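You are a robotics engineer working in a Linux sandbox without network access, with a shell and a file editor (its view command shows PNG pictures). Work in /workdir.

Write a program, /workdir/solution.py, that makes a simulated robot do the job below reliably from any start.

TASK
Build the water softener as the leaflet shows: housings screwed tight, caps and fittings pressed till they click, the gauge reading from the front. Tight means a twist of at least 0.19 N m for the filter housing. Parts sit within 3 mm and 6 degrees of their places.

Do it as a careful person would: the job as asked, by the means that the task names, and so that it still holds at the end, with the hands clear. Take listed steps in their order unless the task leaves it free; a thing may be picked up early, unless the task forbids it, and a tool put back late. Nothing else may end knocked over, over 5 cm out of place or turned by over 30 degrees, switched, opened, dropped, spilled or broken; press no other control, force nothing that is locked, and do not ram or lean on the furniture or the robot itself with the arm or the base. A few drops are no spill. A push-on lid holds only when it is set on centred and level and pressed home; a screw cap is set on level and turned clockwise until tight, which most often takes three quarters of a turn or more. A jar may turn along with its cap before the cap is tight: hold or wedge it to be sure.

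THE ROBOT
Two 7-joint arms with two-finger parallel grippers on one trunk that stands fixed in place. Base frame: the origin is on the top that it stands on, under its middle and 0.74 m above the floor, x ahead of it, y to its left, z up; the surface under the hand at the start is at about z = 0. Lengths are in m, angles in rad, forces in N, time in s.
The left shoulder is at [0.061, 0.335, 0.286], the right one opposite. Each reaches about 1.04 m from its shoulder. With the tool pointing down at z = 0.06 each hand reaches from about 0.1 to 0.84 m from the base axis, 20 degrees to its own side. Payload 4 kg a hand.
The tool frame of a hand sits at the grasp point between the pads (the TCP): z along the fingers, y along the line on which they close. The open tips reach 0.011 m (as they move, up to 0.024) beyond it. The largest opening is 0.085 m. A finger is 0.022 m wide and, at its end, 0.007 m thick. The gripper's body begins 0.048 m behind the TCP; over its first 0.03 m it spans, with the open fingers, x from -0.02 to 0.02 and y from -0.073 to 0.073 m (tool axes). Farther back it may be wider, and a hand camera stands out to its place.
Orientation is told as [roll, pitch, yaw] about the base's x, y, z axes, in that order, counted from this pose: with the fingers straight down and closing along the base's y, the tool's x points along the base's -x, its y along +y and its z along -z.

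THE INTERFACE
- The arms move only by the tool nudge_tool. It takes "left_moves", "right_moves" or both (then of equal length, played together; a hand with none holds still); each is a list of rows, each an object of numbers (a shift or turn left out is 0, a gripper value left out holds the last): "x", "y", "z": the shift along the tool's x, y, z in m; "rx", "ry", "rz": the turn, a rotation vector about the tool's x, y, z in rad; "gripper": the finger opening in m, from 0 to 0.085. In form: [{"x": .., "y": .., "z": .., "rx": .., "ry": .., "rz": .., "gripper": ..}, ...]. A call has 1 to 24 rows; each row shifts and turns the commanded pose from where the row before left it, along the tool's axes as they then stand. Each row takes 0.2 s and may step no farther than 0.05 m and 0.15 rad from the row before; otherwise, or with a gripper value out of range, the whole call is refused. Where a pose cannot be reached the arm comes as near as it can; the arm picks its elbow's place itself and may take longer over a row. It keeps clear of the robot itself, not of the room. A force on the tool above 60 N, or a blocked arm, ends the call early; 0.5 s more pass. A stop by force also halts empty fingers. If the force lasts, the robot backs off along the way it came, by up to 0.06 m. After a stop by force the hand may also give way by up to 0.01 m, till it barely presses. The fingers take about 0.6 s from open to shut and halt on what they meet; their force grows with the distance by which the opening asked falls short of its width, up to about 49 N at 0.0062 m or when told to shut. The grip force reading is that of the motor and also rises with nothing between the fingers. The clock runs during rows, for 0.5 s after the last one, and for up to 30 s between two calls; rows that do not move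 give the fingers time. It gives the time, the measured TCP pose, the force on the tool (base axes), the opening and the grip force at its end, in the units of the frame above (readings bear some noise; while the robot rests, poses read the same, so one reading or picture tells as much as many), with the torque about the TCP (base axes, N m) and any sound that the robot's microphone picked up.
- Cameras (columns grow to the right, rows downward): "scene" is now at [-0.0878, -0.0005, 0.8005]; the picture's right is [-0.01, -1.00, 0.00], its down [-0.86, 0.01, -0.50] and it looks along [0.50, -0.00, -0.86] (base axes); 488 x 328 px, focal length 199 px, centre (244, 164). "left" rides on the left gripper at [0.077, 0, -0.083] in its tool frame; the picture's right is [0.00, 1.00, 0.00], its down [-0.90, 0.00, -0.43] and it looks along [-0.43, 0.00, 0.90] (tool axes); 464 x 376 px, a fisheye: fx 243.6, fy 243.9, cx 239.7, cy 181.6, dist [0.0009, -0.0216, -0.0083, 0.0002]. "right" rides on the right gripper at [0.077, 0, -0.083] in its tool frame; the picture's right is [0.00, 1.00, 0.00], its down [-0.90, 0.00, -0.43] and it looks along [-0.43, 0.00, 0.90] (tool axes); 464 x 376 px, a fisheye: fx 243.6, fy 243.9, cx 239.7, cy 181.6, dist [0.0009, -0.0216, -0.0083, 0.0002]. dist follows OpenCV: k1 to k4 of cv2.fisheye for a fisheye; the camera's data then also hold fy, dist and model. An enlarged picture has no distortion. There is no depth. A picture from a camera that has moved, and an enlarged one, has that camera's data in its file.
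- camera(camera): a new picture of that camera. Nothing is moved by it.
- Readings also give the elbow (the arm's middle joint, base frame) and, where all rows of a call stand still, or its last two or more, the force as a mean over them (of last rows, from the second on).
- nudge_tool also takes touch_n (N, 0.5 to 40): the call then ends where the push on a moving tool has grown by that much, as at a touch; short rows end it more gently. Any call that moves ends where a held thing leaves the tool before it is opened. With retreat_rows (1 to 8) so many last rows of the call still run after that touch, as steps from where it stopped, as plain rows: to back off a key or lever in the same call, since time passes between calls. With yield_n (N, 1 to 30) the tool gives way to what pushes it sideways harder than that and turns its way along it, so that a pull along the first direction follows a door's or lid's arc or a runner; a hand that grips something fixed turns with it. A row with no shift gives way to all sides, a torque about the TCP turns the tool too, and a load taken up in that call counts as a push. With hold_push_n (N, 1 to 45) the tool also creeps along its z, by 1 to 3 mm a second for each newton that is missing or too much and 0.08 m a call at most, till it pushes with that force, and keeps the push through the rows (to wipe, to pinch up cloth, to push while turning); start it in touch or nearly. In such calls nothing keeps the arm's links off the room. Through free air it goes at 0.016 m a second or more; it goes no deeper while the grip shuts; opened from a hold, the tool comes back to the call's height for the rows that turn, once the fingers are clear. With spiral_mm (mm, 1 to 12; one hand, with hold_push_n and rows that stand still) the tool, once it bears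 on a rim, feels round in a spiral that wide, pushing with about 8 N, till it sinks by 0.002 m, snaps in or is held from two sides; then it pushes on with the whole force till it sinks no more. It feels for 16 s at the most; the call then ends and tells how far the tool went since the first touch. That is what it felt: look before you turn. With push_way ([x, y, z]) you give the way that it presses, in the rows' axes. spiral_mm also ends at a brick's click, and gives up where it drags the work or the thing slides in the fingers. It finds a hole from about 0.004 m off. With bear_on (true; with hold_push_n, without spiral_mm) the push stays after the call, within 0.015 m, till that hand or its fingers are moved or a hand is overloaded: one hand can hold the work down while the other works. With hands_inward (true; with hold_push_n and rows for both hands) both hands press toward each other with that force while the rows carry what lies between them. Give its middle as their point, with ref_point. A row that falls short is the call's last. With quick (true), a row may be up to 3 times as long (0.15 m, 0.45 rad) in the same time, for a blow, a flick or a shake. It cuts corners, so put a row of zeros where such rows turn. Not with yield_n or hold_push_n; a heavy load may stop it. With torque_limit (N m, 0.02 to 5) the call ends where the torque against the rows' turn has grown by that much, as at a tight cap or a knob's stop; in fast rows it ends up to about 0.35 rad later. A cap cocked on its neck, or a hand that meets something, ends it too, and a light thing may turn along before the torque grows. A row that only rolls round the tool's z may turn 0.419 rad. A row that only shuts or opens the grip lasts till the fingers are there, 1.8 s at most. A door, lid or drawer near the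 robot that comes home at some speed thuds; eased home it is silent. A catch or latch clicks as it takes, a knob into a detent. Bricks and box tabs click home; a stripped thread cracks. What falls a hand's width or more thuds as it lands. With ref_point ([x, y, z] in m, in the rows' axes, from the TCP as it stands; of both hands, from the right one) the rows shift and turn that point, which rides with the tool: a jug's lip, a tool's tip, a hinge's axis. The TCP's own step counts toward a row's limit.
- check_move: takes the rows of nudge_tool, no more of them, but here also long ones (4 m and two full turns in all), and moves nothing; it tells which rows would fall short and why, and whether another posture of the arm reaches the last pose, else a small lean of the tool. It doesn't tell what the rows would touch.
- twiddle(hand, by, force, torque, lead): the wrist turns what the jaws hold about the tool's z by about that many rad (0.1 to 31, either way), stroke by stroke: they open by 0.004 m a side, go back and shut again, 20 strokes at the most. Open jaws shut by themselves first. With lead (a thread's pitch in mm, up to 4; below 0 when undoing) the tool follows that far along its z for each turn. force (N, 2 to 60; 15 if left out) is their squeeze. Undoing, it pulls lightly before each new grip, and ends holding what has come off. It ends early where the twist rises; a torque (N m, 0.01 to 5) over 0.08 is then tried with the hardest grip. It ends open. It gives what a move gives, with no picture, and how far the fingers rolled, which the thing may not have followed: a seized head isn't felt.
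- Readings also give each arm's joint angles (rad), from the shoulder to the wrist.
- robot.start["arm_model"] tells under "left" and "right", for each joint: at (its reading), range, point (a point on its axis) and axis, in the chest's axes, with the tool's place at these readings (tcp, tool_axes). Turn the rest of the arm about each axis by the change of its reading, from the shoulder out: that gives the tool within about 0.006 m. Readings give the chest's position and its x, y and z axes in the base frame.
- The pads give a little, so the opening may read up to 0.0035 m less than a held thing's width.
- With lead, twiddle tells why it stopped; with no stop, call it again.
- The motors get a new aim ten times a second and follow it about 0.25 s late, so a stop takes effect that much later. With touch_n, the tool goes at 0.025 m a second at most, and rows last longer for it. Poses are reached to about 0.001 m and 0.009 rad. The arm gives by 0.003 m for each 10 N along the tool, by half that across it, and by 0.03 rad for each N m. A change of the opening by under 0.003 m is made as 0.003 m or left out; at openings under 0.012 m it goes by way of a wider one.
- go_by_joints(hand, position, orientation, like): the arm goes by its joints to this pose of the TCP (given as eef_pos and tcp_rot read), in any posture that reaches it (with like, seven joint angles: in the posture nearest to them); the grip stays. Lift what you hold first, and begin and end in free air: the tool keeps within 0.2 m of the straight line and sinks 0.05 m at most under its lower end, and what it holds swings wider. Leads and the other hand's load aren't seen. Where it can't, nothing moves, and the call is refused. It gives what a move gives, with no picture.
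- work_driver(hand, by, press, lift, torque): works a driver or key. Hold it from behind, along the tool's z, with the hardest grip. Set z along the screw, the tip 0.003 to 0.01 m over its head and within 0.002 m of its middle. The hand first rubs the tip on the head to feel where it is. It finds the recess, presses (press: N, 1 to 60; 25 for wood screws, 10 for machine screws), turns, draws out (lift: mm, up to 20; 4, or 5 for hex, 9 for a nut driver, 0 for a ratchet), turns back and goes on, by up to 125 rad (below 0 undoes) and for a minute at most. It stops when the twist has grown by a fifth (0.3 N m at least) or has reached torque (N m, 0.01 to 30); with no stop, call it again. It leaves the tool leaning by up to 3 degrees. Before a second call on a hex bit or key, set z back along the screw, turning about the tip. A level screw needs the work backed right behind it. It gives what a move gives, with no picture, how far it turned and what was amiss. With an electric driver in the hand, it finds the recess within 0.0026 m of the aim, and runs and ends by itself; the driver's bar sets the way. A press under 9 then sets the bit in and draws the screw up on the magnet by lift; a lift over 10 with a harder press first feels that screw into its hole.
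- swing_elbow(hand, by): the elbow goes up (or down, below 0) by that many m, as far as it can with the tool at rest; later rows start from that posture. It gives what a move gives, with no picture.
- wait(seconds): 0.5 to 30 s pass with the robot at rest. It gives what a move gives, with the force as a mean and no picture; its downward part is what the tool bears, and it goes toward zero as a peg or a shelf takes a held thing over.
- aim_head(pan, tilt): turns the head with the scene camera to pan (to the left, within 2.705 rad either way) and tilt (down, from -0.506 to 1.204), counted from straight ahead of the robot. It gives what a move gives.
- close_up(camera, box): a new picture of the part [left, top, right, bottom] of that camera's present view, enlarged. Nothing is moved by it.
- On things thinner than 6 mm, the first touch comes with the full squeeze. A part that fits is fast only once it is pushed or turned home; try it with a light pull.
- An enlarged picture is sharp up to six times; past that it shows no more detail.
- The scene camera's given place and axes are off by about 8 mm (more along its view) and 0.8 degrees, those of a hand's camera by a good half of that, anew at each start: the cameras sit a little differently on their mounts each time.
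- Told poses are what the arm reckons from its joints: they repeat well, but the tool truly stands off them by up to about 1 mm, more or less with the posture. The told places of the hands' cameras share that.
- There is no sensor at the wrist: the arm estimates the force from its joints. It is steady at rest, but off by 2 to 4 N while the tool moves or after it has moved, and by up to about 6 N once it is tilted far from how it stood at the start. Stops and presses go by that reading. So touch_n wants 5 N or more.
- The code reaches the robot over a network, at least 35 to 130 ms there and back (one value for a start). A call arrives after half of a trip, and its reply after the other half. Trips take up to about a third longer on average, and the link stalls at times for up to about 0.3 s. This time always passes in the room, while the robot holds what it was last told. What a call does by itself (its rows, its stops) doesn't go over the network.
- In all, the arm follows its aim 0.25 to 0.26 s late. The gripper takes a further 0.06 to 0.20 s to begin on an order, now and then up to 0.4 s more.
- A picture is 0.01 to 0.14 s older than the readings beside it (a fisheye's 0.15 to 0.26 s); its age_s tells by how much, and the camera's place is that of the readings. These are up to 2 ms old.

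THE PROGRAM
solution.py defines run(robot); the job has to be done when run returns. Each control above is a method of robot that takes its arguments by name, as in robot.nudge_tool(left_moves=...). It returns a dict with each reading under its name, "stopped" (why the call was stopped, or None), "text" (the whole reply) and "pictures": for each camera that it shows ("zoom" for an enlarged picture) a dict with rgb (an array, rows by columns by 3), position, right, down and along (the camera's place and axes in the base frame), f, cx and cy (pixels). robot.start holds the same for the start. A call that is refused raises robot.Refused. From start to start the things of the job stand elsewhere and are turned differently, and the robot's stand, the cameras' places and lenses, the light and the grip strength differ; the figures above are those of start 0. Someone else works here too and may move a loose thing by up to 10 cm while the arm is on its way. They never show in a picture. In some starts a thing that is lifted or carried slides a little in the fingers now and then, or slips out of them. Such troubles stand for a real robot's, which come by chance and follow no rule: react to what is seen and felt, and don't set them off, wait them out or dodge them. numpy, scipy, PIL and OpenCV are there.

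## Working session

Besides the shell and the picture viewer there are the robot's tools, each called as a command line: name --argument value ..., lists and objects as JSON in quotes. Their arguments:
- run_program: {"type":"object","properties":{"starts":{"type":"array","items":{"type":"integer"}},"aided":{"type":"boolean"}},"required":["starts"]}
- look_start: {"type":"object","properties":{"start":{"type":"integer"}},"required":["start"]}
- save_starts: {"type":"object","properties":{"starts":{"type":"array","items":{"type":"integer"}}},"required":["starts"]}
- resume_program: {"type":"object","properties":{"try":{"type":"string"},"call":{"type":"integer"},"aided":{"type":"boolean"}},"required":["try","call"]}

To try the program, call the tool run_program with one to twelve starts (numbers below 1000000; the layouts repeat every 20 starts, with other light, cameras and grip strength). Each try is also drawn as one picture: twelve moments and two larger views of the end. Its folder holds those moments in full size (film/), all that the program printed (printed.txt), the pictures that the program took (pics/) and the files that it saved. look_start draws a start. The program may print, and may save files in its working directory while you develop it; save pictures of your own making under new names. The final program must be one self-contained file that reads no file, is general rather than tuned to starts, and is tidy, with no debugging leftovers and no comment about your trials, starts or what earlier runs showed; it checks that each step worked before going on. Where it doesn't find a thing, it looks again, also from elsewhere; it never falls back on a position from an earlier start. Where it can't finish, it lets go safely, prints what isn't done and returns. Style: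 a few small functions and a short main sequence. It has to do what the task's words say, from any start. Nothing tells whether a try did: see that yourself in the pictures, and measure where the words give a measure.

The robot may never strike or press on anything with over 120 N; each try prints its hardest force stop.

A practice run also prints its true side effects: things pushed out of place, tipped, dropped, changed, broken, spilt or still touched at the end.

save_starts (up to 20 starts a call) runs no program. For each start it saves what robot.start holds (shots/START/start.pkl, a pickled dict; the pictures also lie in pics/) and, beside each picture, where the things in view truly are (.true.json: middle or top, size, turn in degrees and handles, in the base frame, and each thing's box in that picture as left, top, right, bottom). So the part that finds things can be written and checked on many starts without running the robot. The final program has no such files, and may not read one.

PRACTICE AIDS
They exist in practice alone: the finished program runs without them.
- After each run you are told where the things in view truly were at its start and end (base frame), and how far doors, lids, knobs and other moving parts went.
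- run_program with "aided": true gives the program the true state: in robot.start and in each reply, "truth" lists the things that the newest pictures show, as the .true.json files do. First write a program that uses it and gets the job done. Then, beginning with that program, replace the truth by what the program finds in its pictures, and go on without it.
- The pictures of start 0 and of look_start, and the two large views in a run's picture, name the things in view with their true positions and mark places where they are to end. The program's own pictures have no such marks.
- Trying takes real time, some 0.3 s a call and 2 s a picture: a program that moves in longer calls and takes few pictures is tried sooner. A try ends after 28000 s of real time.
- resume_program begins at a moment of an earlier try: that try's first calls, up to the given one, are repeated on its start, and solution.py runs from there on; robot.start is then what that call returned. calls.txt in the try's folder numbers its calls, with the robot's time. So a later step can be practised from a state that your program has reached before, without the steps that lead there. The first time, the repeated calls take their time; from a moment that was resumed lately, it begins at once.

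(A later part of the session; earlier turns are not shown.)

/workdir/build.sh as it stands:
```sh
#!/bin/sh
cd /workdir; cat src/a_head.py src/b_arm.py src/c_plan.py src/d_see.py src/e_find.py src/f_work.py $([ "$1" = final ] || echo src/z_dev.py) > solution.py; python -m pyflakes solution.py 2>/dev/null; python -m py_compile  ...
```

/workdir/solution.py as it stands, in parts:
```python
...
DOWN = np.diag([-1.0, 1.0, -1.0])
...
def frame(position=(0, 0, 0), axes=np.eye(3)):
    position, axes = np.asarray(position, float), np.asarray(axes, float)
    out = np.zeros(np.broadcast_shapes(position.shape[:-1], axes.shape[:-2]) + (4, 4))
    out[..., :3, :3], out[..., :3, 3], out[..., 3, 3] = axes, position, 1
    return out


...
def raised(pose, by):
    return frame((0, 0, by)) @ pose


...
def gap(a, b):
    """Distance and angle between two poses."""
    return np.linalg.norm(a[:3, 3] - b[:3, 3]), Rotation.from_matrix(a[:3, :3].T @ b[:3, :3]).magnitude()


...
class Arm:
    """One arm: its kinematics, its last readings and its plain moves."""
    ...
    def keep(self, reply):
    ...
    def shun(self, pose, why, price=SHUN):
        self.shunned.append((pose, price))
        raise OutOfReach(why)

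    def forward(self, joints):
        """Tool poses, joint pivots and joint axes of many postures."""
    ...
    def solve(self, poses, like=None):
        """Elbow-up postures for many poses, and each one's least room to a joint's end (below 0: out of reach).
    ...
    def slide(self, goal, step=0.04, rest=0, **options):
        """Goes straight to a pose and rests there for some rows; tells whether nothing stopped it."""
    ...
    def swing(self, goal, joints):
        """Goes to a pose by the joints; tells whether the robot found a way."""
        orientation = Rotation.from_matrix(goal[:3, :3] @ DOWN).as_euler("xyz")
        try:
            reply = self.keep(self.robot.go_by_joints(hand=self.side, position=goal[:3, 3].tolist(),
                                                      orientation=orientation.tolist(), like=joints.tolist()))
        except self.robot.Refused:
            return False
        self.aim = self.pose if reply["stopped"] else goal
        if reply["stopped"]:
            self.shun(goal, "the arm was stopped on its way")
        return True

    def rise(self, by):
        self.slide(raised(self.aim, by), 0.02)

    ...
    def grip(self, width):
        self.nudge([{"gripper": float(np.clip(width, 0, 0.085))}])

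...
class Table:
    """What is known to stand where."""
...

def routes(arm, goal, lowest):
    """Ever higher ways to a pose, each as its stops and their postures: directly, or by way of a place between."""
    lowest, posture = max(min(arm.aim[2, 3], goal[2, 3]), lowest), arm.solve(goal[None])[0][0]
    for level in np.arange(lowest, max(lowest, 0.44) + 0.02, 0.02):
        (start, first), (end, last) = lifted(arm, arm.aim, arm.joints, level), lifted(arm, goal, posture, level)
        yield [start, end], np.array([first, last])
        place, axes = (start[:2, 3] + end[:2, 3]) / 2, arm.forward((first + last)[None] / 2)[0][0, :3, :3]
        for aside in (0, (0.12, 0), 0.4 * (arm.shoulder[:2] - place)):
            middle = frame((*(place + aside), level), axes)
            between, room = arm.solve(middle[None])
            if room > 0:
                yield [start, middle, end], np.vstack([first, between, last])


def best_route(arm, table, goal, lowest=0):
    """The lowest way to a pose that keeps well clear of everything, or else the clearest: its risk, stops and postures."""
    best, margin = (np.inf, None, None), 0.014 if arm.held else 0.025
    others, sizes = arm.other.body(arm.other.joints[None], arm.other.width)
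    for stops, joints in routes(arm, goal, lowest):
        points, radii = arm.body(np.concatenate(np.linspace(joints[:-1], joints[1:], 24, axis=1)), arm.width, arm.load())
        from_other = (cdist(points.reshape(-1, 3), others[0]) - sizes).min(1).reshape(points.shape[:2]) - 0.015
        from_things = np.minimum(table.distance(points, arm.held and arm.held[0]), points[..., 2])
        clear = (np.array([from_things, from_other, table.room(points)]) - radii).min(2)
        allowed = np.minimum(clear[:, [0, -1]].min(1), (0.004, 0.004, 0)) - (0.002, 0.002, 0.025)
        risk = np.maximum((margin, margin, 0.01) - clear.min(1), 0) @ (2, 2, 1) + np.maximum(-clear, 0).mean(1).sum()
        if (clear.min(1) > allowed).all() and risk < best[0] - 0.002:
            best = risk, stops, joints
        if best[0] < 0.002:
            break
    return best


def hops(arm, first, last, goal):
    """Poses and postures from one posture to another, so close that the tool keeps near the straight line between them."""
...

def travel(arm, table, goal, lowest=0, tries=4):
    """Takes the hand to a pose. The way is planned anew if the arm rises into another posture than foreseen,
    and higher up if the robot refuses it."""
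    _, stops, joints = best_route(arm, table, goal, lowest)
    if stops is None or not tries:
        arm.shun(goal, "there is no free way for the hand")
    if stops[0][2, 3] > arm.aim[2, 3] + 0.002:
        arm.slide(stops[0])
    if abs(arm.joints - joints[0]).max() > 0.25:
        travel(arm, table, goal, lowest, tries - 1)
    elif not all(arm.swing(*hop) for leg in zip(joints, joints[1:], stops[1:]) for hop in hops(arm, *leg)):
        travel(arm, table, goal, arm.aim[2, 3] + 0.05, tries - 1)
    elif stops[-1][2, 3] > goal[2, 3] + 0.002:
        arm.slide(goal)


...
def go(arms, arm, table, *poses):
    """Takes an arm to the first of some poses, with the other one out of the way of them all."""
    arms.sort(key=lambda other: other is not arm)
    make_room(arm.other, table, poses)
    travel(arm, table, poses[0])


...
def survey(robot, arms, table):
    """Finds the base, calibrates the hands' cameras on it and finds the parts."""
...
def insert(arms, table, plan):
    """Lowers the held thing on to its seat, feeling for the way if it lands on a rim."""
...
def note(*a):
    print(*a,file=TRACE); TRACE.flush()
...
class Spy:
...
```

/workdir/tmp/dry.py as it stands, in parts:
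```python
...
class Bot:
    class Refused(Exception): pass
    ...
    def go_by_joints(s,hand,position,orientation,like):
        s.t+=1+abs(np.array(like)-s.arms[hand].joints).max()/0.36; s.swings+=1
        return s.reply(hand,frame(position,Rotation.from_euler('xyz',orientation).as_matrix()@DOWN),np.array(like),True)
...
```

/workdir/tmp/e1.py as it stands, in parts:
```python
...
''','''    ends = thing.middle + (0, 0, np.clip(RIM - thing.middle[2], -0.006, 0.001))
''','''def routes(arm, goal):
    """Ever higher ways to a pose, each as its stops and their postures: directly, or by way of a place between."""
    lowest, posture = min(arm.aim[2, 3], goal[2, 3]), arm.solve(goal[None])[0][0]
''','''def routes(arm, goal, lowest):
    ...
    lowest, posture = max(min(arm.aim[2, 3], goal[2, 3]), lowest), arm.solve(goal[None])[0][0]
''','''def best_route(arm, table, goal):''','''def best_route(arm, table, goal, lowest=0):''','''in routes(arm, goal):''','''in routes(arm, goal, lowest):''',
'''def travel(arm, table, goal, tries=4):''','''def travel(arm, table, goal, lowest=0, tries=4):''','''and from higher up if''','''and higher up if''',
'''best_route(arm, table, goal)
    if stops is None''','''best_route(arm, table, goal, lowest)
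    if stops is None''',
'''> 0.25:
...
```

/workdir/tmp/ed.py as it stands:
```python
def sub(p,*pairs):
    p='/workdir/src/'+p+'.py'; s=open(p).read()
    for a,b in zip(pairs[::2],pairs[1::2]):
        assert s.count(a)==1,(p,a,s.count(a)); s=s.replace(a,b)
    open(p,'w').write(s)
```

```bash
cd /workdir && cat tmp/ed.py && python - <<'E'
import sys; sys.path.insert(0,'tmp')
from ed import sub
sub('b_arm','''        """Goes to a pose by the joints; tells whether the robot found a way."""
        orientation = Rotation.from_matrix(goal[:3, :3] @ DOWN).as_euler("xyz")
        try:
            reply = self.keep(self.robot.go_by_joints(hand=self.side, position=goal[:3, 3].tolist(),
                                                      orientation=orientation.tolist(), like=joints.tolist()))
        except self.robot.Refused:
            return False
        self.aim = self.pose if reply["stopped"] else goal
        if reply["stopped"]:
            self.shun(goal, "the arm was stopped on its way")
        return True
''','''        """Goes to a pose by the joints. If the robot refuses that, the tool takes the same way in straight steps."""
        orientation = Rotation.from_matrix(goal[:3, :3] @ DOWN).as_euler("xyz")
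        try:
            arrived = not self.keep(self.robot.go_by_joints(hand=self.side, position=goal[:3, 3].tolist(),
                                                            orientation=orientation.tolist(), like=joints.tolist()))["stopped"]
        except self.robot.Refused:
            arrived = all(self.slide(pose, 0.02) for pose in [*self.forward(np.linspace(self.joints, joints, 9))[0][1:-1], goal])
        self.aim = goal if arrived else self.pose
        if not arrived:
            self.shun(goal, "the arm was stopped on its way")
''')
sub('c_plan','def routes(arm, goal, lowest):','def routes(arm, goal):',
 'lowest, posture = max(min(arm.aim[2, 3], goal[2, 3]), lowest), arm.solve(goal[None])[0][0]','lowest, posture = min(arm.aim[2, 3], goal[2, 3]), arm.solve(goal[None])[0][0]',
 'def best_route(arm, table, goal, lowest=0):','def best_route(arm, table, goal):',
 'in routes(arm, goal, lowest):','in routes(arm, goal):',
'''def travel(arm, table, goal, lowest=0, tries=4):
    """Takes the hand to a pose. The way is planned anew if the arm rises into another posture than foreseen,
    and higher up if the robot refuses it."""
    _, stops, joints = best_route(arm, table, goal, lowest)
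''','''def travel(arm, table, goal, tries=4):
    """Takes the hand to a pose. The way is planned anew if the arm rises into another posture than foreseen."""
    _, stops, joints = best_route(arm, table, goal)
''',
'''        travel(arm, table, goal, lowest, tries - 1)
    elif not all(arm.swing(*hop) for leg in zip(joints, joints[1:], stops[1:]) for hop in hops(arm, *leg)):
        travel(arm, table, goal, arm.aim[2, 3] + 0.05, tries - 1)
    elif stops''','''        return travel(arm, table, goal, tries - 1)
    for leg in zip(joints, joints[1:], stops[1:]):
        for hop in hops(arm, *leg):
            arm.swing(*hop)
    if stops''')
E
grep -n "swing(\|best_route(\|travel(" src/*.py
cat > src/x_probe2.py <<'E'

def tool(p,rpy): return frame(p,Rotation.from_euler('xyz',rpy).as_matrix()@DOWN)
def run(robot):
    spy=Spy(robot); L,R=Arm(spy,'left'),Arm(spy,'right'); L.other,R.other=R,L
    def to(arm,pose,j):
        for hop in hops(arm,arm.joints,j,pose): arm.swing(*hop)
    def park(arm):
        s=np.sign(arm.shoulder[1]); p=tool((0.25,s*0.56,0.32),(0,0,-s*1.047)); to(arm,p,arm.solve(p[None])[0][0])
    cases=[(L,(0.2358,0.3135,0.2212),(0.001,-0.75,-3.121),0.03,(0.356,-0.228,0.221),(0,0.819,1.867),[0.978,0.48,0,1.897,1.429,-0.218,-1.219]),
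           (R,(0.5135,-0.4535,0.1976),(-0.002,0.752,-3.074),0.027,(0.249,-0.262,0.197),(0.001,0.25,2.654),[0.71,-0.194,0,2.462,0.325,0.808,-1.416]),
           (R,(0.2386,-0.1243,0.1977),(0.005,-0.75,-3.089),0.03,(0.386,0.373,0.197),(0,0.826,-2.098),[1.175,0.769,0,1.417,-2.517,-0.166,2.434]),
           (L,(0.2697,0.4792,0.2155),(0.002,-0.449,2.089),0.03,(0.265,0.475,0.204),(0,1.121,-1.573),[0.576,1.107,0,2.467,1.237,0.927,2.686]),
           (L,(0.2776,0.3549,0.2112),(0,-0.904,-2.096),0.03,(0.353,0.451,0.211),(-0.002,0.667,-1.048),[0.114,0.733,0,2.052,0.674,0.919,-2.778])]
    real=robot.go_by_joints
    for k,(arm,p0,o0,low,p1,o1,like) in enumerate(cases):
        try:
            park(arm.other)
            a,b=tool(p0,o0),tool(p1,o1)
            j0=arm.solve(raised(a,low-p0[2])[None])[0][0]; j0=arm.solve(a[None],j0)[0][0]
            up=raised(a,0.0); to(arm,up,j0)
            j1=arm.solve(b[None],np.array(like))[0][0]
            note('CASE',k,'from',arm.joints,'plan',j0,'to',j1)
            for pose,j in hops(arm,j0,j1,b):
                if k>=3:
                    ok=all(arm.slide(q,0.02) for q in [*arm.forward(np.linspace(arm.joints,j,9))[0][1:-1],pose]); note('  forced',ok)
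                else: arm.swing(pose,j)
                note('  HOP',arm.joints,'plan',j,'gap',np.round(gap(arm.pose,pose),4))
            arm.rise(0.08)
        except Trouble as t: note('TROUBLE',t)
E
./build.sh && cat src/x_probe2.py >> solution.py
```

```text
def sub(p,*pairs):
    p='/workdir/src/'+p+'.py'; s=open(p).read()
    for a,b in zip(pairs[::2],pairs[1::2]):
        assert s.count(a)==1,(p,a,s.count(a)); s=s.replace(a,b)
    open(p,'w').write(s)
src/b_arm.py:95:    def swing(self, goal, joints):
src/c_plan.py:212:def best_route(arm, table, goal):
src/c_plan.py:239:def travel(arm, table, goal, tries=4):
src/c_plan.py:241:    _, stops, joints = best_route(arm, table, goal)
src/c_plan.py:247:        return travel(arm, table, goal, tries - 1)
src/c_plan.py:250:            arm.swing(*hop)
src/c_plan.py:279:            best = min(best, (cost[i] + 100 * best_route(idle, table, parks[i])[0], i), key=lambda park: park[0])
src/c_plan.py:281:        travel(idle, table, parks[best[1]])
src/c_plan.py:288:    travel(arm, table, poses[0])
src/f_work.py:73:    travel(arm, table, raised(plan.goal @ np.linalg.inv(arm.held[1]), 0.03))
src/f_work.py:85:    travel(arm, table, table.base @ above)
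src/f_work.py:88:        travel(arm, table, table.base @ above)
src/x_drop.py:9:    travel(arm,table,mid)
src/x_survey.py:35:                travel(arm,tb,v); arm.slide(v,rest=2); p=snap(robot,arm,'calib'); note('calib',arm.side,gap(arm.pose,v),arm.joints)
src/x_survey.py:40:            make_room(arms[1],arm,tb,[v]); travel(arm,tb,v); arm.slide(v,rest=2); w=snap(robot,arm,'over'); u,v=proj(w,c)
src/x_survey.py:48:            arm=arms[0]; h=raised(th.pose@p.grasp,HOVER); make_room(arms[1],arm,tb,[h]); travel(arm,tb,h)
```

run_program --starts '[15]'

```text
start 15: the program ran to its end; ended at 68 s after 22 calls; force stops 1, the hardest at 62 N; side effects: none; picture: runs/036_start15/film.png
truly, at the start (base frame, m): softener base middle [0.209, 0.033, 0.043], turned -112.0 degrees; sealing ring middle [0.165, 0.315, 0.009], turned -90.0 degrees; sediment cartridge middle [0.295, 0.315, 0.041], turned -90.0 degrees; sealing ring middle [0.165, 0.39, 0.009], turned -90.0 degrees; resin cartridge middle [0.295, 0.39, 0.041], turned -90.0 degrees; sealing ring middle [0.165, 0.465, 0.009], turned -90.0 degrees; carbon cartridge middle [0.295, 0.465, 0.041], turned -90.0 degrees; cartridge cap middle [0.227, 0.315, 0.011], turned -90.0 degrees; filter housing middle [0.265, -0.22, 0.06], turned -90.0 degrees; cartridge cap middle [0.227, 0.39, 0.011], turned -90.0 degrees; filter housing middle [0.275, -0.312, 0.06], turned -90.0 degrees; cartridge cap middle [0.227, 0.465, 0.011], turned -90.0 degrees; filter housing middle [0.36, -0.245, 0.06], turned -90.0 degrees; inlet nipple middle [0.048, -0.241, 0.009], turned -38.0 degrees; outlet nipple middle [0.199, -0.222, 0.013], turned 28.0 degrees; pressure gauge middle [0.175, -0.32, 0.015],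 turned -90.0 degrees
truly, at the end (base frame, m): softener base middle [0.209, 0.033, 0.043], turned -112.0 degrees; sealing ring middle [0.165, 0.315, 0.009], turned -90.0 degrees; sediment cartridge middle [0.295, 0.315, 0.041], turned -90.0 degrees; sealing ring middle [0.165, 0.39, 0.009], turned -90.0 degrees; resin cartridge middle [0.295, 0.39, 0.041], turned -90.0 degrees; sealing ring middle [0.165, 0.465, 0.009], turned -90.0 degrees; carbon cartridge middle [0.295, 0.465, 0.041], turned -90.0 degrees; cartridge cap middle [0.227, 0.315, 0.011], turned -90.0 degrees; filter housing middle [0.266, -0.221, 0.06], turned -90.0 degrees; cartridge cap middle [0.227, 0.39, 0.011], turned -90.0 degrees; filter housing middle [0.275, -0.313, 0.06], turned -90.0 degrees; cartridge cap middle [0.227, 0.465, 0.011], turned -90.0 degrees; filter housing middle [0.332, -0.243, 0.06], turned -74.0 degrees; inlet nipple middle [0.048, -0.241, 0.009], turned -38.0 degrees; outlet nipple middle [0.199, -0.22, 0.013], turned 117.0 degrees; pressure gauge middle [0.175, -0.321, 0.015], turned -91.0 degrees
```

```bash
cd /workdir && sed -e 's/, /,/g' -e 's/  */ /g' -e 's/it found no way there; nothing moved//' runs/036_start15/trace.txt | cut -c1-250
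```

```text
1 5.8 R swing<to<park {'off': 0.02} [0.4472,-0.3374,0.2979] [0.0,-0.002,-2.623] F [-1.0,0.1,-0.8] w 0.0852 0.1 
2 11.6 R swing<to<park {'off': 0.27} [0.2502,-0.5598,0.3199] [0.0,0.0,1.047] F [-0.1,-1.4,-1.1] w 0.0852 0.1 
3 16.1 L swing<to {'off': 0.0} [0.3539,0.3618,0.2583] [-0.384,-0.053,-1.52] F [-0.3,0.7,0.8] w 0.0852 0.0 
4 20.6 L swing<to {'off': 0.01} [0.2356,0.3136,0.2211] [0.001,-0.752,-3.119] F [-0.4,1.5,2.4] w 0.0852 0.0 
CASE 0 from [ 0.033 0.408 0.01 1.958 -0.037 1.525 -0.03 ] plan [ 0.0301 0.4081 0. 1.958 -0.0355 1.5248 -0.0355] to [ 0.9779 0.4796 0. 1.8974 1.4251 -0.2174 -1.2157]
5 22.6 L swing {'off': 0.02} [0.3797,0.3331,0.1605] [-0.337,-0.243,3.047] F [0.2,-0.1,1.3] w 0.0852 0.1 
 HOP [ 0.283 0.428 0.019 1.941 0.321 1.091 -0.321] plan [ 0.267 0.426 0. 1.9429 0.3297 1.0893 -0.3305] gap [0.0005 0.0036]
6 24.7 L swing {'off': 0.05} [0.5045,0.224,0.1618] [-0.398,0.195,2.663] F [-37.8,12.6,9.9] w 0.0832 0.0 
 HOP [ 0.492 0.422 -0.01 1.96 0.67 0.691 -0.574] plan [ 0.504 0.4439 0. 1.9277 0.6948 0.6537 -0.6256] gap [0.0264 0.0605]
7 26.1 L swing {'off': 0.4} [0.5142,0.1792,0.179] [-0.433,0.285,2.527] F [-8.7,-1.6,11.4] w 0.0844 0.0 STOP stopped (left hand): the arm was blocked (hand on something outside) 
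TROUBLE the arm was stopped on its way
8 28.7 L swing<to<park {'off': 0.03} [0.4247,0.481,0.2498] [-0.171,0.29,-2.297] F [-0.2,-0.3,-1.3] w 0.0852 0.0 
9 31.5 L swing<to<park {'off': 0.19} [0.2503,0.5604,0.3206] [0.0,0.0,-1.048] F [-0.2,0.4,-0.7] w 0.0852 0.0 
10 34.8 R swing<to {'off': 0.07} [0.3645,-0.6939,0.2675] [0.007,0.63,1.949] F [0.1,1.2,-0.5] w 0.0852 0.0 
11 38.0 R swing<to {'off': 0.03} [0.5136,-0.4536,0.1978] [-0.005,0.749,-3.075] F [1.4,1.4,0.6] w 0.0852 0.1 
CASE 1 from [-0.55 0.274 -0.031 2.307 1.344 -0.394 -0.867] plan [-0.5176 0.2745 -0. 2.3136 1.314 -0.4025 -0.8417] to [ 0.7092 -0.1924 -0. 2.4616 0.325 0.8072 -1.4151]
12 42.3 R swing {'off': 0.04} [0.2491,-0.2615,0.1963] [0.003,0.25,2.653] F [0.5,-0.6,-0.4] w 0.0852 0.0 
 HOP [ 0.665 -0.188 -0.031 2.459 0.318 0.803 -1.398] plan [ 0.7092 -0.1924 -0. 2.4616 0.325 0.8072 -1.4151] gap [0.0009 0.0024]
13 43.9 R slide<rise [0.2487,-0.2618,0.2773] [0.002,0.25,2.653] F [0.0,1.1,-1.2] w 0.0852 0.1 
14 45.0 L swing<to<park {'off': 0.19} [0.2504,0.5603,0.3204] [0.0,0.002,-1.049] F [0.2,0.2,-0.8] w 0.0852 0.1 
15 48.5 R swing<to {'off': 0.02} [0.239,-0.1238,0.1981] [0.007,-0.747,-3.087] F [-2.7,-0.4,-1.4] w 0.0852 0.0 
CASE 2 from [ 0.496 0.553 -0.023 1.787 -0.291 1.496 -0.335] plan [ 0.5115 0.5544 -0. 1.7898 -0.3028 1.4986 -0.3238] to [ 1.1751 0.7685 -0. 1.4186 -2.5098 -0.1641 2.4268]
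16 53.3 R swing {'off': 0.01} [0.3614,0.2938,0.2366] [-0.831,0.531,-2.583] F [-0.9,-1.4,-0.7] w 0.0852 0.1 
 HOP [ 0.84 0.663 -0.003 1.602 -1.401 0.67 1.045] plan [ 0.8433 0.6615 0. 1.6042 -1.4063 0.6672 1.0515] gap [0.0007 0.0052]
17 56.1 R swing {'off': 0.03} [0.4138,0.3686,0.2519] [-0.549,0.92,-2.515] F [0.8,-0.5,1.0] w 0.0852 0.0 
 HOP [ 0.993 0.716 -0.026 1.513 -1.969 0.241 1.758] plan [ 1.0092 0.715 0. 1.5114 -1.9581 0.2516 1.7392] gap [0.001 0.0048]
18 58.4 R swing {'off': 0.15} [0.3856,0.3731,0.1966] [0.003,0.824,-2.094] F [1.2,-0.2,0.2] w 0.0852 0.1 
 HOP [ 1.145 0.77 -0.054 1.417 -2.361 -0.185 2.304] plan [ 1.1751 0.7685 -0. 1.4186 -2.5098 -0.1641 2.4268] gap [0.0006 0.0034]
19 60.0 R slide<rise [0.3861,0.3727,0.2762] [0.002,0.822,-2.097] F [1.1,-0.9,-0.6] w 0.0852 0.2 
20 63.9 R swing<to<park {'off': 0.22} [0.5702,0.2598,0.4062] [-0.834,0.949,3.102] F [-49.0,20.7,-22.3] w 0.0836 0.1 
21 65.5 R swing<to<park {'off': 0.79} [0.5675,0.2513,0.4181] [-0.937,0.899,3.035] F [-2.0,1.2,0.3] w 0.0852 0.0 STOP stopped (right hand): the force on the tool passed its limit at 62 N (the readings are from after the stop) 
TROUBLE the arm was stopped on its way
22 67.6 R swing<to<park {'off': 0.32} [0.5781,0.1579,0.4493] [-1.098,0.719,2.845] F [-39.5,0.2,-0.4] w 0.0832 0.1 STOP stopped (right hand): the arm was blocked (hand on something outside) 
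TROUBLE the arm was stopped on its way
```

```bash
cd /workdir && cat > src/x_probe2.py <<'E'

def tool(p,rpy): return frame(p,Rotation.from_euler('xyz',rpy).as_matrix()@DOWN)
def run(robot):
    spy=Spy(robot); L,R=Arm(spy,'left'),Arm(spy,'right'); L.other,R.other=R,L
    arms,table=[L,R],Table(); survey(spy,arms,table)
    cases=[(L,(0.2358,0.3135,0.2212),(0.001,-0.75,-3.121),(0.356,-0.228,0.221),(0,0.819,1.867)),
           (R,(0.2386,-0.1243,0.1977),(0.005,-0.75,-3.089),(0.356,0.373,0.197),(0,0.826,-2.098)),
           (R,(0.35,-0.4,0.1976),(-0.002,0.752,-3.074),(0.249,-0.262,0.197),(0.001,0.25,2.654)),
           (L,(0.2697,0.4792,0.1655),(0.002,-0.449,2.089),(0.265,0.475,0.154),(0,1.121,-1.573)),
           (L,(0.2776,0.3549,0.1612),(0,-0.904,-2.096),(0.3,0.451,0.161),(-0.002,0.667,-1.048))]
    def refuse(**k): raise spy.Refused('forced')
    swing=Arm.swing
    def told(arm,goal,j):
        swing(arm,goal,j)
        if 'go_by_joints' in spy.__dict__: note('  HOP',arm.joints,'plan',j,'gap',np.round(gap(arm.pose,goal),4))
    Arm.swing=told
    for k,(arm,p0,o0,p1,o1) in enumerate(cases):
        try:
            a,b=tool(p0,o0),tool(p1,o1); note('CASE',k)
            arm.grip(0.017)
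            go(arms,arm,table,a,b)
            spy.go_by_joints=refuse
            travel(arm,table,b)
        except Trouble as t: note('TROUBLE',t)
        spy.__dict__.pop('go_by_joints',None)
E
./build.sh && cat src/x_probe2.py >> solution.py
```

```text
(no output)
```

run_program --starts '[15]'

```text
start 15: the program ran to its end; ended at 431 s after 235 calls; force stops 0; side effects: none; picture: runs/037_start15/film.png
truly, at the start (base frame, m): softener base middle [0.209, 0.033, 0.043], turned -112.0 degrees; sealing ring middle [0.165, 0.315, 0.009], turned -90.0 degrees; sediment cartridge middle [0.295, 0.315, 0.041], turned -90.0 degrees; sealing ring middle [0.165, 0.39, 0.009], turned -90.0 degrees; resin cartridge middle [0.295, 0.39, 0.041], turned -90.0 degrees; sealing ring middle [0.165, 0.465, 0.009], turned -90.0 degrees; carbon cartridge middle [0.295, 0.465, 0.041], turned -90.0 degrees; cartridge cap middle [0.227, 0.315, 0.011], turned -90.0 degrees; filter housing middle [0.265, -0.22, 0.06], turned -90.0 degrees; cartridge cap middle [0.227, 0.39, 0.011], turned -90.0 degrees; filter housing middle [0.275, -0.312, 0.06], turned -90.0 degrees; cartridge cap middle [0.227, 0.465, 0.011], turned -90.0 degrees; filter housing middle [0.36, -0.245, 0.06], turned -90.0 degrees; inlet nipple middle [0.048, -0.241, 0.009], turned -38.0 degrees; outlet nipple middle [0.199, -0.222, 0.013], turned 28.0 degrees; pressure gauge middle [0.175, -0.32, 0.015], turned -90.0 degrees
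truly, at the end (base frame, m): softener base middle [0.209, 0.033, 0.043], turned -112.0 degrees; sealing ring middle [0.165, 0.315, 0.009], turned -90.0 degrees; sediment cartridge middle [0.295, 0.315, 0.041], turned -90.0 degrees; sealing ring middle [0.165, 0.39, 0.009], turned -90.0 degrees; resin cartridge middle [0.295, 0.39, 0.041], turned -90.0 degrees; sealing ring middle [0.165, 0.465, 0.009], turned -90.0 degrees; carbon cartridge middle [0.295, 0.465, 0.041], turned -90.0 degrees; cartridge cap middle [0.227, 0.315, 0.011], turned -90.0 degrees; filter housing middle [0.265, -0.22, 0.06], turned -90.0 degrees; cartridge cap middle [0.227, 0.39, 0.011], turned -90.0 degrees; filter housing middle [0.275, -0.312, 0.06], turned -90.0 degrees; cartridge cap middle [0.227, 0.465, 0.011], turned -90.0 degrees; filter housing middle [0.36, -0.245, 0.06], turned -90.0 degrees; inlet nipple middle [0.048, -0.241, 0.009], turned -38.0 degrees; outlet nipple middle [0.199, -0.222, 0.013], turned 28.0 degrees; pressure gauge middle [0.175, -0.32, 0.015], turned -90.0 degrees
```

```bash
cd /workdir && sed -n '/CASE 0/,$p' runs/037_start15/trace.txt | grep -E "CASE|HOP|TROUBLE|STOP|reach|real" | sed -e 's/, /,/g' -e 's/  */ /g' | cut -c1-260
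```

```text
CASE 0
 HOP [ 0.168 0.496 -0.471 1.915 -0.618 0.717 0.723] plan [ 0.5134 0.4413 0.015 1.9297 -0.8772 0.8707 0.9514] gap [0.0013 0.0046]
 HOP [ 0.627 0.539 -0.496 1.885 -0.649 -0.031 0.974] plan [ 0.9779 0.4796 0. 1.8974 -1.7165 0.2174 1.9259] gap [0.0015 0.0028]
CASE 1
 HOP [ 1.232 0.588 0.03 1.431 0.211 1.155 -0.897] plan [ 1.2156 0.5865 -0. 1.4346 0.2299 1.1541 -0.9141] gap [0.0004 0.0036]
 HOP [ 1.272 0.745 0.084 1.464 0.621 0.147 -0.771] plan [ 1.2265 0.7475 -0. 1.4636 0.8752 0.1752 -0.9924] gap [0.0002 0. ]
CASE 2
213 397.2 R slide<swing<told<travel [0.348,-0.2717,0.175] [-0.26,0.468,-2.929] F [1.2,-0.3,-0.7] w 0.0172 0.1 {'right hand out of reach,approached as far as the arm can': 'row 1 (row 1: joint 4 at its end (1 is at the shoulder); short by 0.009 m and 0.035 rad)
TROUBLE the arm was stopped on its way
CASE 3
 HOP [ 0.166 0.827 -0.569 2.515 1.075 1.415 2.819] plan [0.5787 0.7247 0. 2.5276 1.0431 1.0628 3.0355] gap [0.0004 0.0042]
CASE 4
 HOP [ 0.562 0.456 0.578 2.173 0.394 0.97 -2.372] plan [ 0.1314 0.4201 0. 2.1593 0.5853 1.0892 -2.6427] gap [0.0004 0.0048]
```

```bash
cd /workdir && cat src/d_see.py
```

```text
# ---------------------------------------------------------------- seeing

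class View:
    """A picture and the camera that took it."""

    def __init__(self, picture, correction=np.eye(4), gains=1):
        self.picture, self.shades = picture, {}
        self.pose = correction @ frame(picture["position"], np.column_stack([picture[axis] for axis in ("right", "down", "along")]))
        self.logs = np.log(cv2.GaussianBlur(np.minimum(picture["rgb"] * np.float32(gains), 255), (0, 0), 0.7) + 10)

    @property
    def eye(self):
        return self.pose[:3, 3]

    def project(self, points):
        camera, local = self.picture, (points - self.eye) @ self.pose[:3, :3]
        flat = local[..., :2] / np.maximum(local[..., 2:], 1e-3)
        if camera.get("model") == "fisheye":
            off = np.linalg.norm(flat, axis=-1, keepdims=True) + 1e-9
            angle = np.arctan(off)
            flat = flat / off * angle * np.polyval([*camera["dist"][::-1], 1], angle ** 2)
        return flat * (camera["f"], camera.get("fy", camera["f"])) + (camera["cx"] - 0.5, camera["cy"] - 0.5)

    def shade(self, colour):
        """How much each pixel is of a colour: about 1 on it and 0 on grey. Without a colour: all three channels."""
        if colour is None:
            return self.logs / 0.3
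        if colour not in self.shades:
            hue = (self.logs[..., 0] - self.logs[..., 1]) + 1j * (self.logs[..., 1] - self.logs[..., 2])
            if isinstance(colour, complex):
                shade = np.maximum((hue / colour).real - 1.2 * abs((hue / colour).imag), 0)
            else:
                shade = (self.logs.mean(2) - 4.5) / colour - 2 * abs(hue)
            self.shades[colour] = shade.astype(np.float32)[..., None]
        return self.shades[colour]

    def sample(self, colour, pixels):
        """The shade at these pixels; not a number outside the picture."""
        shade, at = self.shade(colour), np.moveaxis(pixels[..., ::-1], -1, 0)
        return np.stack([map_coordinates(shade[..., i], at, order=1, cval=np.nan) for i in range(shade.shape[2])], -1)

    def drop(self, colour, pixels, way):
        """How clearly a colour ends at these pixels, going this way."""
        shades = self.sample(colour, pixels + np.multiply.outer((-1.2, -0.5, 0.5, 1.2), way))
        drop = shades[0] + shades[1] - shades[2] - shades[3]
        return np.tanh(0.7 * np.linalg.norm(drop, axis=-1) if colour is None else drop[..., 0])

    def contrast(self, colour, lines, band):
        """For each piece of some closed lines: how clearly the colour ends there, and its length in the picture."""
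        pixels = self.project(lines)
        step = np.roll(pixels, -1, 1) - np.roll(pixels, 1, 1)
        length = np.linalg.norm(step, axis=-1) + 1e-9
        normal = step[..., ::-1] * (1, -1) / length[..., None]
        normal *= np.sign(np.sum(normal * (pixels - pixels.mean(1, keepdims=True)) * length[..., None], (1, 2)))[:, None, None]
        normal *= np.maximum(band * self.picture["f"] / np.linalg.norm(lines[:, :1] - self.eye, axis=-1), 1.5)[..., None]
        clear = self.drop(colour, pixels, normal)
        if colour is None and band < 0.002:     # in clutter the picture changes as much along the line as across it
            clear -= self.drop(colour, pixels, 0.5 * normal[..., ::-1] * (1, -1))
        return np.nan_to_num(clear), length


def outline(drum, eyes):
    """The closed line round what is seen of a drum from each of these points."""
    x, y, z = (eyes - (drum.x, drum.y, 0)).T[..., None]
    facing, half = np.arctan2(y, x), np.arccos(np.minimum(drum.radius / np.hypot(x, y), 1))
    arc, flank = np.linspace(-1, 1, 21), np.linspace(1, 0, 8)[1:-1]
    upper = np.where((z > drum.top) & (not drum.wall), facing + np.pi + arc * (np.pi - half), facing - arc * half)
    lower = np.where((z < drum.bottom) & (not drum.wall), facing + np.pi - arc * (np.pi - half), facing + arc * half)
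    angles = np.hstack([upper, facing - half + 0 * flank, lower, facing + half + 0 * flank])
    up = np.r_[1 + 0 * arc, flank, 0 * arc, flank[::-1]]
    radius, height = drum.radius - drum.wall * up, drum.bottom + (drum.top - drum.bottom) * up
    return np.stack([drum.x + radius * np.cos(angles), drum.y + radius * np.sin(angles), height + 0 * angles], -1)


def showing(drum, eyes):
    """How much a drum's outline counts from each of these points."""
    weight = drum.weight * np.repeat((drum.joined < 1, 1, drum.joined > -1, 1), (21, 6, 21, 6))
    if not drum.face:
        return weight
    slope = (eyes[:, 2:] - drum.top) / np.linalg.norm(eyes, axis=1, keepdims=True)
    return weight * np.clip(3 * drum.face * slope + (1 if drum.top > drum.bottom else -0.3), 0, 1)


def polygon(corners, pieces):
    return np.linspace(corners, np.roll(corners, -1, 0), pieces, endpoint=False, axis=1).reshape(-1, 3)


BOSS, BOSS_TINT = Drum(BASE_TOP, 0.046, 0.0245), (0, 0.017, 0.048)
BASE_EDGE = [(WHITE, polygon(BASE_CORNERS, 12))]
BASE_BOSSES = [(GREY, BOSS._replace(x=x, y=y)) for x, y in POSTS]
BARE_MARKS = Table().marks()
TICK = polygon([(0.0085, -0.0005, 0), (0.0118, -0.0005, 0), (0.0118, 0.0005, 0), (0.0085, 0.0005, 0)], 2)
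DIAL = ([(NEEDLE, polygon([(-0.0008, -0.0016, 0.022), (0.0009, -0.0027, 0.022), (-0.0082, -0.007, 0.022)], 5))] * 3
        + [(GREY, carry(frame((0, -0.0015, 0.022), turn("z", angle)), TICK)) for angle in np.radians(np.arange(-30, 211, 30))])


def match(views, looks, poses, band):
    """How well the pictures show something of these looks at each pose, from about 0 to 1."""
    total = 0
    for view in views:
        eyes, pieces = np.einsum("nij,ni->nj", poses[:, :3, :3], view.eye - poses[:, :3, 3]), []
        for colour, shape in looks:
            lines, weight = (outline(shape, eyes), showing(shape, eyes)) if isinstance(shape, Drum) else (shape, 1)
            clear, length = view.contrast(colour, carry(poses, lines), band)
            pieces.append((clear, length * weight))
        clear, length = np.concatenate(pieces, 2)
        total = total + np.sum(clear * length, 1) / (length.sum(1) + 8)
    return total / len(views)


def climb(views, looks, pose, moves, steps, pivot=(0, 0, 0)):
    """Betters a pose by ever smaller moves, each a shift and a turn about the pivot; gives it with its match."""
    moves = np.array(list(product((0, -1, 1), repeat=len(moves)))) @ np.array(moves, float)
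    for step in steps:
        for _ in range(8):
            centre, rotations = carry(pose, [pivot])[0], Rotation.from_rotvec(step * moves[:, 3:]).as_matrix()
            trials = frame(centre + step * moves[:, :3] - rotations @ centre, rotations) @ pose
            scores = match(views, looks, trials, max(1.5 * step, 0.0006))
            pose = trials[scores.argmax()]
            if scores.argmax() == 0:
                break
    return pose, scores.max()


def clearest(fits):
    """Of some poses with their matches, the one that matches best."""
    return max(fits, key=lambda fit: fit[1], default=(None, 0))


def peaks(scores, points, count, apart):
    """The indices of the best scores whose points lie apart."""
    scores, found = scores.copy(), []
    while len(found) < count and len(scores) and scores.max() > 0:
        found.append(scores.argmax())
        scores[np.linalg.norm(points - points[found[-1]], axis=1) < apart] = 0
    return found


def places_in(view, spacing, height):
    """A grid of the table's places that a view shows at this height."""
    grid = np.mgrid[-0.15:1:spacing, -0.85:0.85:spacing, 0:1].reshape(3, -1).T
    return grid[np.isfinite(view.sample(WHITE, view.project(grid + (0, 0, height))))[:, 0]]


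def fit_base(views, marks, pose, steps, *moves):
    return climb(views, marks + BASE_BOSSES + BASE_EDGE, pose, [EAST, NORTH, (0, 0, 0, 0, 0, 9), *moves], steps)


def find_base(view):
    """The likeliest pose of the base in a wide picture, and its match."""
    places = places_in(view, 0.007, BASE_TOP)
    bosses = places[peaks(match([view], [(GREY, BOSS)], frame(places), 0.006), places, 120, 0.015)]
    poses = (frame(bosses[:, None], turn("z", np.arange(72) * np.pi / 36)) @ frame((0, -POSTS[1][1], 0))).reshape(-1, 4, 4)
    scores = match([view], BASE_EDGE, poses, 0.008) + match([view], BASE_BOSSES, poses, 0.006)
    return clearest(fit_base([view], BARE_MARKS, pose, (0.004, 0.002)) for pose in poses[peaks(scores, poses[:, :3, 3], 4, 0.04)])


def white_balance(view, base):
    """The gains that give the base's bosses their true grey in a camera's pictures."""
    spots = carry(base, [(x + 0.016 * np.cos(way), y + 0.016 * np.sin(way), BOSS.top) for x, y in POSTS for way in HEADINGS])
    logs = np.median([map_coordinates(view.logs[..., i], view.project(spots).T[::-1], order=1, mode="nearest") for i in range(3)], 1)
    return np.exp(np.max(logs - BOSS_TINT) - (logs - BOSS_TINT))


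def sight_marks(view, base, marks, least):
    """Those of the base's marks that a view shows this clearly, each as its place on the base and in the room."""
    for colour, drum in marks:
        pose, clear = climb([view], [(colour, drum)], base, [EAST, NORTH], 0.002 / 2 ** np.arange(5))
        mark = np.array([(drum.x, drum.y, drum.top)])
        if clear > least:
            yield colour, mark, carry(pose, mark)


def refine_base(views, marks, base, rough):
    """The base's pose by its marks, which are sought round a rough pose, and how many of them agree with it."""
    sights = [(mark, place, view.eye[2] ** 2 / np.sum((place - view.eye) ** 2))
              for view in views for _, mark, place in sight_marks(view, rough, marks, 0.55)]

    def moved(x):
        return base @ frame((*x[:2], 0), turn("z", x[2]))

    def misses(x):
        return np.ravel([weight * (carry(moved(x), mark) - place)[0, :2] / 0.0005 for mark, place, weight in sights])

    x = least_squares(lambda x: np.r_[misses(x), x / (0.002, 0.002, 0.02)], np.zeros(3), loss="soft_l1", x_scale=0.001).x
    return moved(x), np.sum(np.hypot(*misses(x).reshape(-1, 2).T) < 2)


def calibrate(shots, base):
    """The camera's true place on the tool and the base's pose, from wide views of the base with their tool poses."""
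    sights = []
    for view, tool in shots:
        rough, _ = fit_base([view], BARE_MARKS, base, (0.008, 0.004, 0.002, 0.001), 2 * UP)
        sights += [(view, view.pose, tool, mark, view.project(place), 1 if colour == BRASS else 0.5)
                   for colour, mark, place in sight_marks(view, rough, BASE_BOSSES + BARE_MARKS, 0.4)]

    def unpack(x):
        return frame(x[:3], Rotation.from_rotvec(x[3:6]).as_matrix()), base @ frame((*x[6:8], 0), turn("z", x[8]))

    def misses(x):
        mount, pose = unpack(x)
        for view, told, tool, mark, pixel, weight in sights:
            view.pose = tool @ mount @ np.linalg.inv(tool) @ told
            yield weight * (view.project(carry(pose, mark)) - pixel)[0]
        yield x[:6] / np.repeat((0.02, 0.04), 3)

    result = least_squares(lambda x: np.concatenate(list(misses(x))), np.zeros(9), loss="soft_l1", f_scale=0.3, x_scale=0.001)
    return *unpack(result.x), len(sights), np.percentile(abs(result.fun), 75)


def around(place, reach, spacing):
    """A grid of level places round one."""
    side = np.arange(-(reach // spacing), reach // spacing + 1) * spacing
    return place + np.array([(x, y, 0) for x in side for y in side])


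def flipped(pose, height):
    """A pose turned end for end about the point at this height on its axis."""
    return pose @ frame((0, 0, 2 * height), turn("x", np.pi))


def shows_dial(view, pose):
    """Whether a view is sharp and steep enough to show the marks on the dial."""
    ray = view.eye - pose[:3, 3] - (0, 0, GAUGE.height)
    return ray[2] / 0.45 > np.linalg.norm(ray) < 0.0005 * view.picture["f"]


def read_dial(views, pose):
    """The gauge's pose by the marks on its dial, and their match."""
    poses = frame(around(np.zeros(3), 0.0051, 0.001))[:, None] @ pose @ spin(np.arange(72) * np.pi / 36)
    poses, moves = poses.reshape(-1, 4, 4), [EAST, NORTH, (0, 0, 0, *(90 * pose[:3, 2]))]
    likeliest = peaks(match(views, DIAL, poses, 0.001) + 1, poses[:, :3, 0], 4, 0.3)
    return clearest(climb(views, DIAL, poses[i], moves, (0.0004, 0.0002, 0.0001)) for i in likeliest)


def settle(views, kind, pose, steps):
    """Betters the pose of a thing that rests on the table, at the height that it has."""
    pitch = Thing(kind, pose).pitch
    turning = [(0, 0, 0, 0, 0, 2 / kind.height)] * int(pitch == LYING)
    fit = climb(views, kind.looks, pose, [EAST, NORTH] + turning, steps, (0, 0, kind.mark))
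    readable = [view for view in views if kind is GAUGE and pitch == 0 and shows_dial(view, pose)]
    return read_dial(readable, fit[0]) if readable else fit


def locate(views, thing, reach, keep=0.03):
    """The likeliest pose of a thing near its supposed one, standing, lying or upside down, and its match.
    It keeps the way that it is supposed to rest unless another matches better by so much."""
    kind, spacing = thing.kind, min(thing.kind.radius / 3, 0.004)
    place = np.r_[carry(thing.pose, [(0, 0, kind.mark)])[0, :2], thing.place[2]]
    starts = [frame(around(np.zeros(3), reach, spacing)) @ thing.pose]
    pitches = (0, np.pi) if any(drum.face < 0 for _, drum in kind.looks) else (0,)
    starts += [resting(kind, around(place, reach, spacing), [0], pitch) for pitch in pitches if pitch != thing.pitch]
    starts += [resting(kind, around(place, reach + kind.radius, 1.5 * spacing), headings, LYING) @ frame((0, 0, kind.height / 2 - kind.mark))
               for headings in HEADINGS[::2].reshape(2, 6).T]
    starts = [poses[match(views, kind.looks, poses, 1.3 * spacing).argmax()] for poses in starts]
    starts += [flipped(pose, kind.mark) for pose in starts if Thing(kind, pose).pitch == LYING and not kind.hole]
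    fits = [settle(views, kind, pose, (0.002, 0.001, 0.0005)) for pose in starts]
    return fits[np.argmax([score + keep * (i == 0) for i, (_, score) in enumerate(fits)])]


def right_way_round(views, kind, pose):
    """The pose of a thing with like ends, flipped if its hole says so on the ends that face the cameras."""
    hole, poses, votes = Drum(0, 0, kind.hole, face=-1), [pose, flipped(pose, kind.height / 2)], [0, 0]
    for view, i in product(views, (0, 1)):
        if kind.hole and showing(hole, carry(np.linalg.inv(poses[i]), [view.eye])).max() > 0.4:
            votes[i] += climb([view], [(None, hole)], poses[i], [EAST, NORTH], (0.0005, 0.00025))[1] - 0.38
    return poses[np.argmax(votes)]


def examine(views, thing, reach, trust=1, keep=0.03, doubt=0.01):
    """The exact pose of a thing in enlarged pictures, or None. A thing that is expected there is taken on more trust.
    Several pictures also tell on what it stands, if they show it beyond doubt."""
    kind, (pose, _) = thing.kind, locate(views, thing, reach, keep)
    found = Thing(kind, pose)
    ray, height = np.mean([view.eye for view in views], 0) - found.middle, found.place[2]
    floors = [height] + [floor for floor in FLOORS if len(views) > 1 and 0.001 < abs(floor - height) < 0.01]
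    fits = [settle(views, kind, frame(ray / ray[2] * (floor - height)) @ pose, 0.001 / 2 ** np.arange(4)) for floor in floors]
    pose, _ = fits[np.argmax([score + doubt * (i == 0) for i, (_, score) in enumerate(fits)])]
    clear = settle(views[-1:], kind, pose, (0.0005,))[1]
    return right_way_round(views, kind, pose) if clear * (trust if found.pitch == thing.pitch else 1) > kind.sure else None


def detect(view, kind, table, look):
    """The things of a kind that a wide picture may show by one of its looks, and the table doesn't list, with their matches."""
    (colour, drum), spacing = look, min(kind.radius / 2, 0.005)
    places = places_in(view, spacing, drum.top)
    places = places[(cdist(places, table.places()).min(1) < 0.55) & (np.linalg.norm(places - view.eye, axis=1) < 1.6 * view.eye[2])]
    places[:, 2] = np.where(table.off_base(places) < 0, BASE_TOP, FLOORS[1])
    if colour is not None:
        toward = (view.eye - places) * (1, 1, 0)
        fronts = places + (0, 0, (drum.top + drum.bottom) / 2) + 0.7 * drum.radius * toward / np.linalg.norm(toward, axis=1)[:, None]
        shown = cv2.dilate(view.shade(colour), np.ones((9, 9)) if drum.wall else None)
        places = places[map_coordinates(shown, view.project(fronts).T[::-1], order=0) > 0.4]
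    places = places[table.distance(places + (0, 0, 0.004)) > 0.002]
    scores = np.concatenate([match([view], [look], frame(some), 1.2 * spacing) for some in np.array_split(places, 8)])
    fits = [locate([view], Thing(kind, frame(places[i])), spacing) for i in peaks(scores - 0.15, places, 8, 1.7 * kind.radius)]
    return [(Thing(kind, pose), clear) for pose, clear in fits]
```

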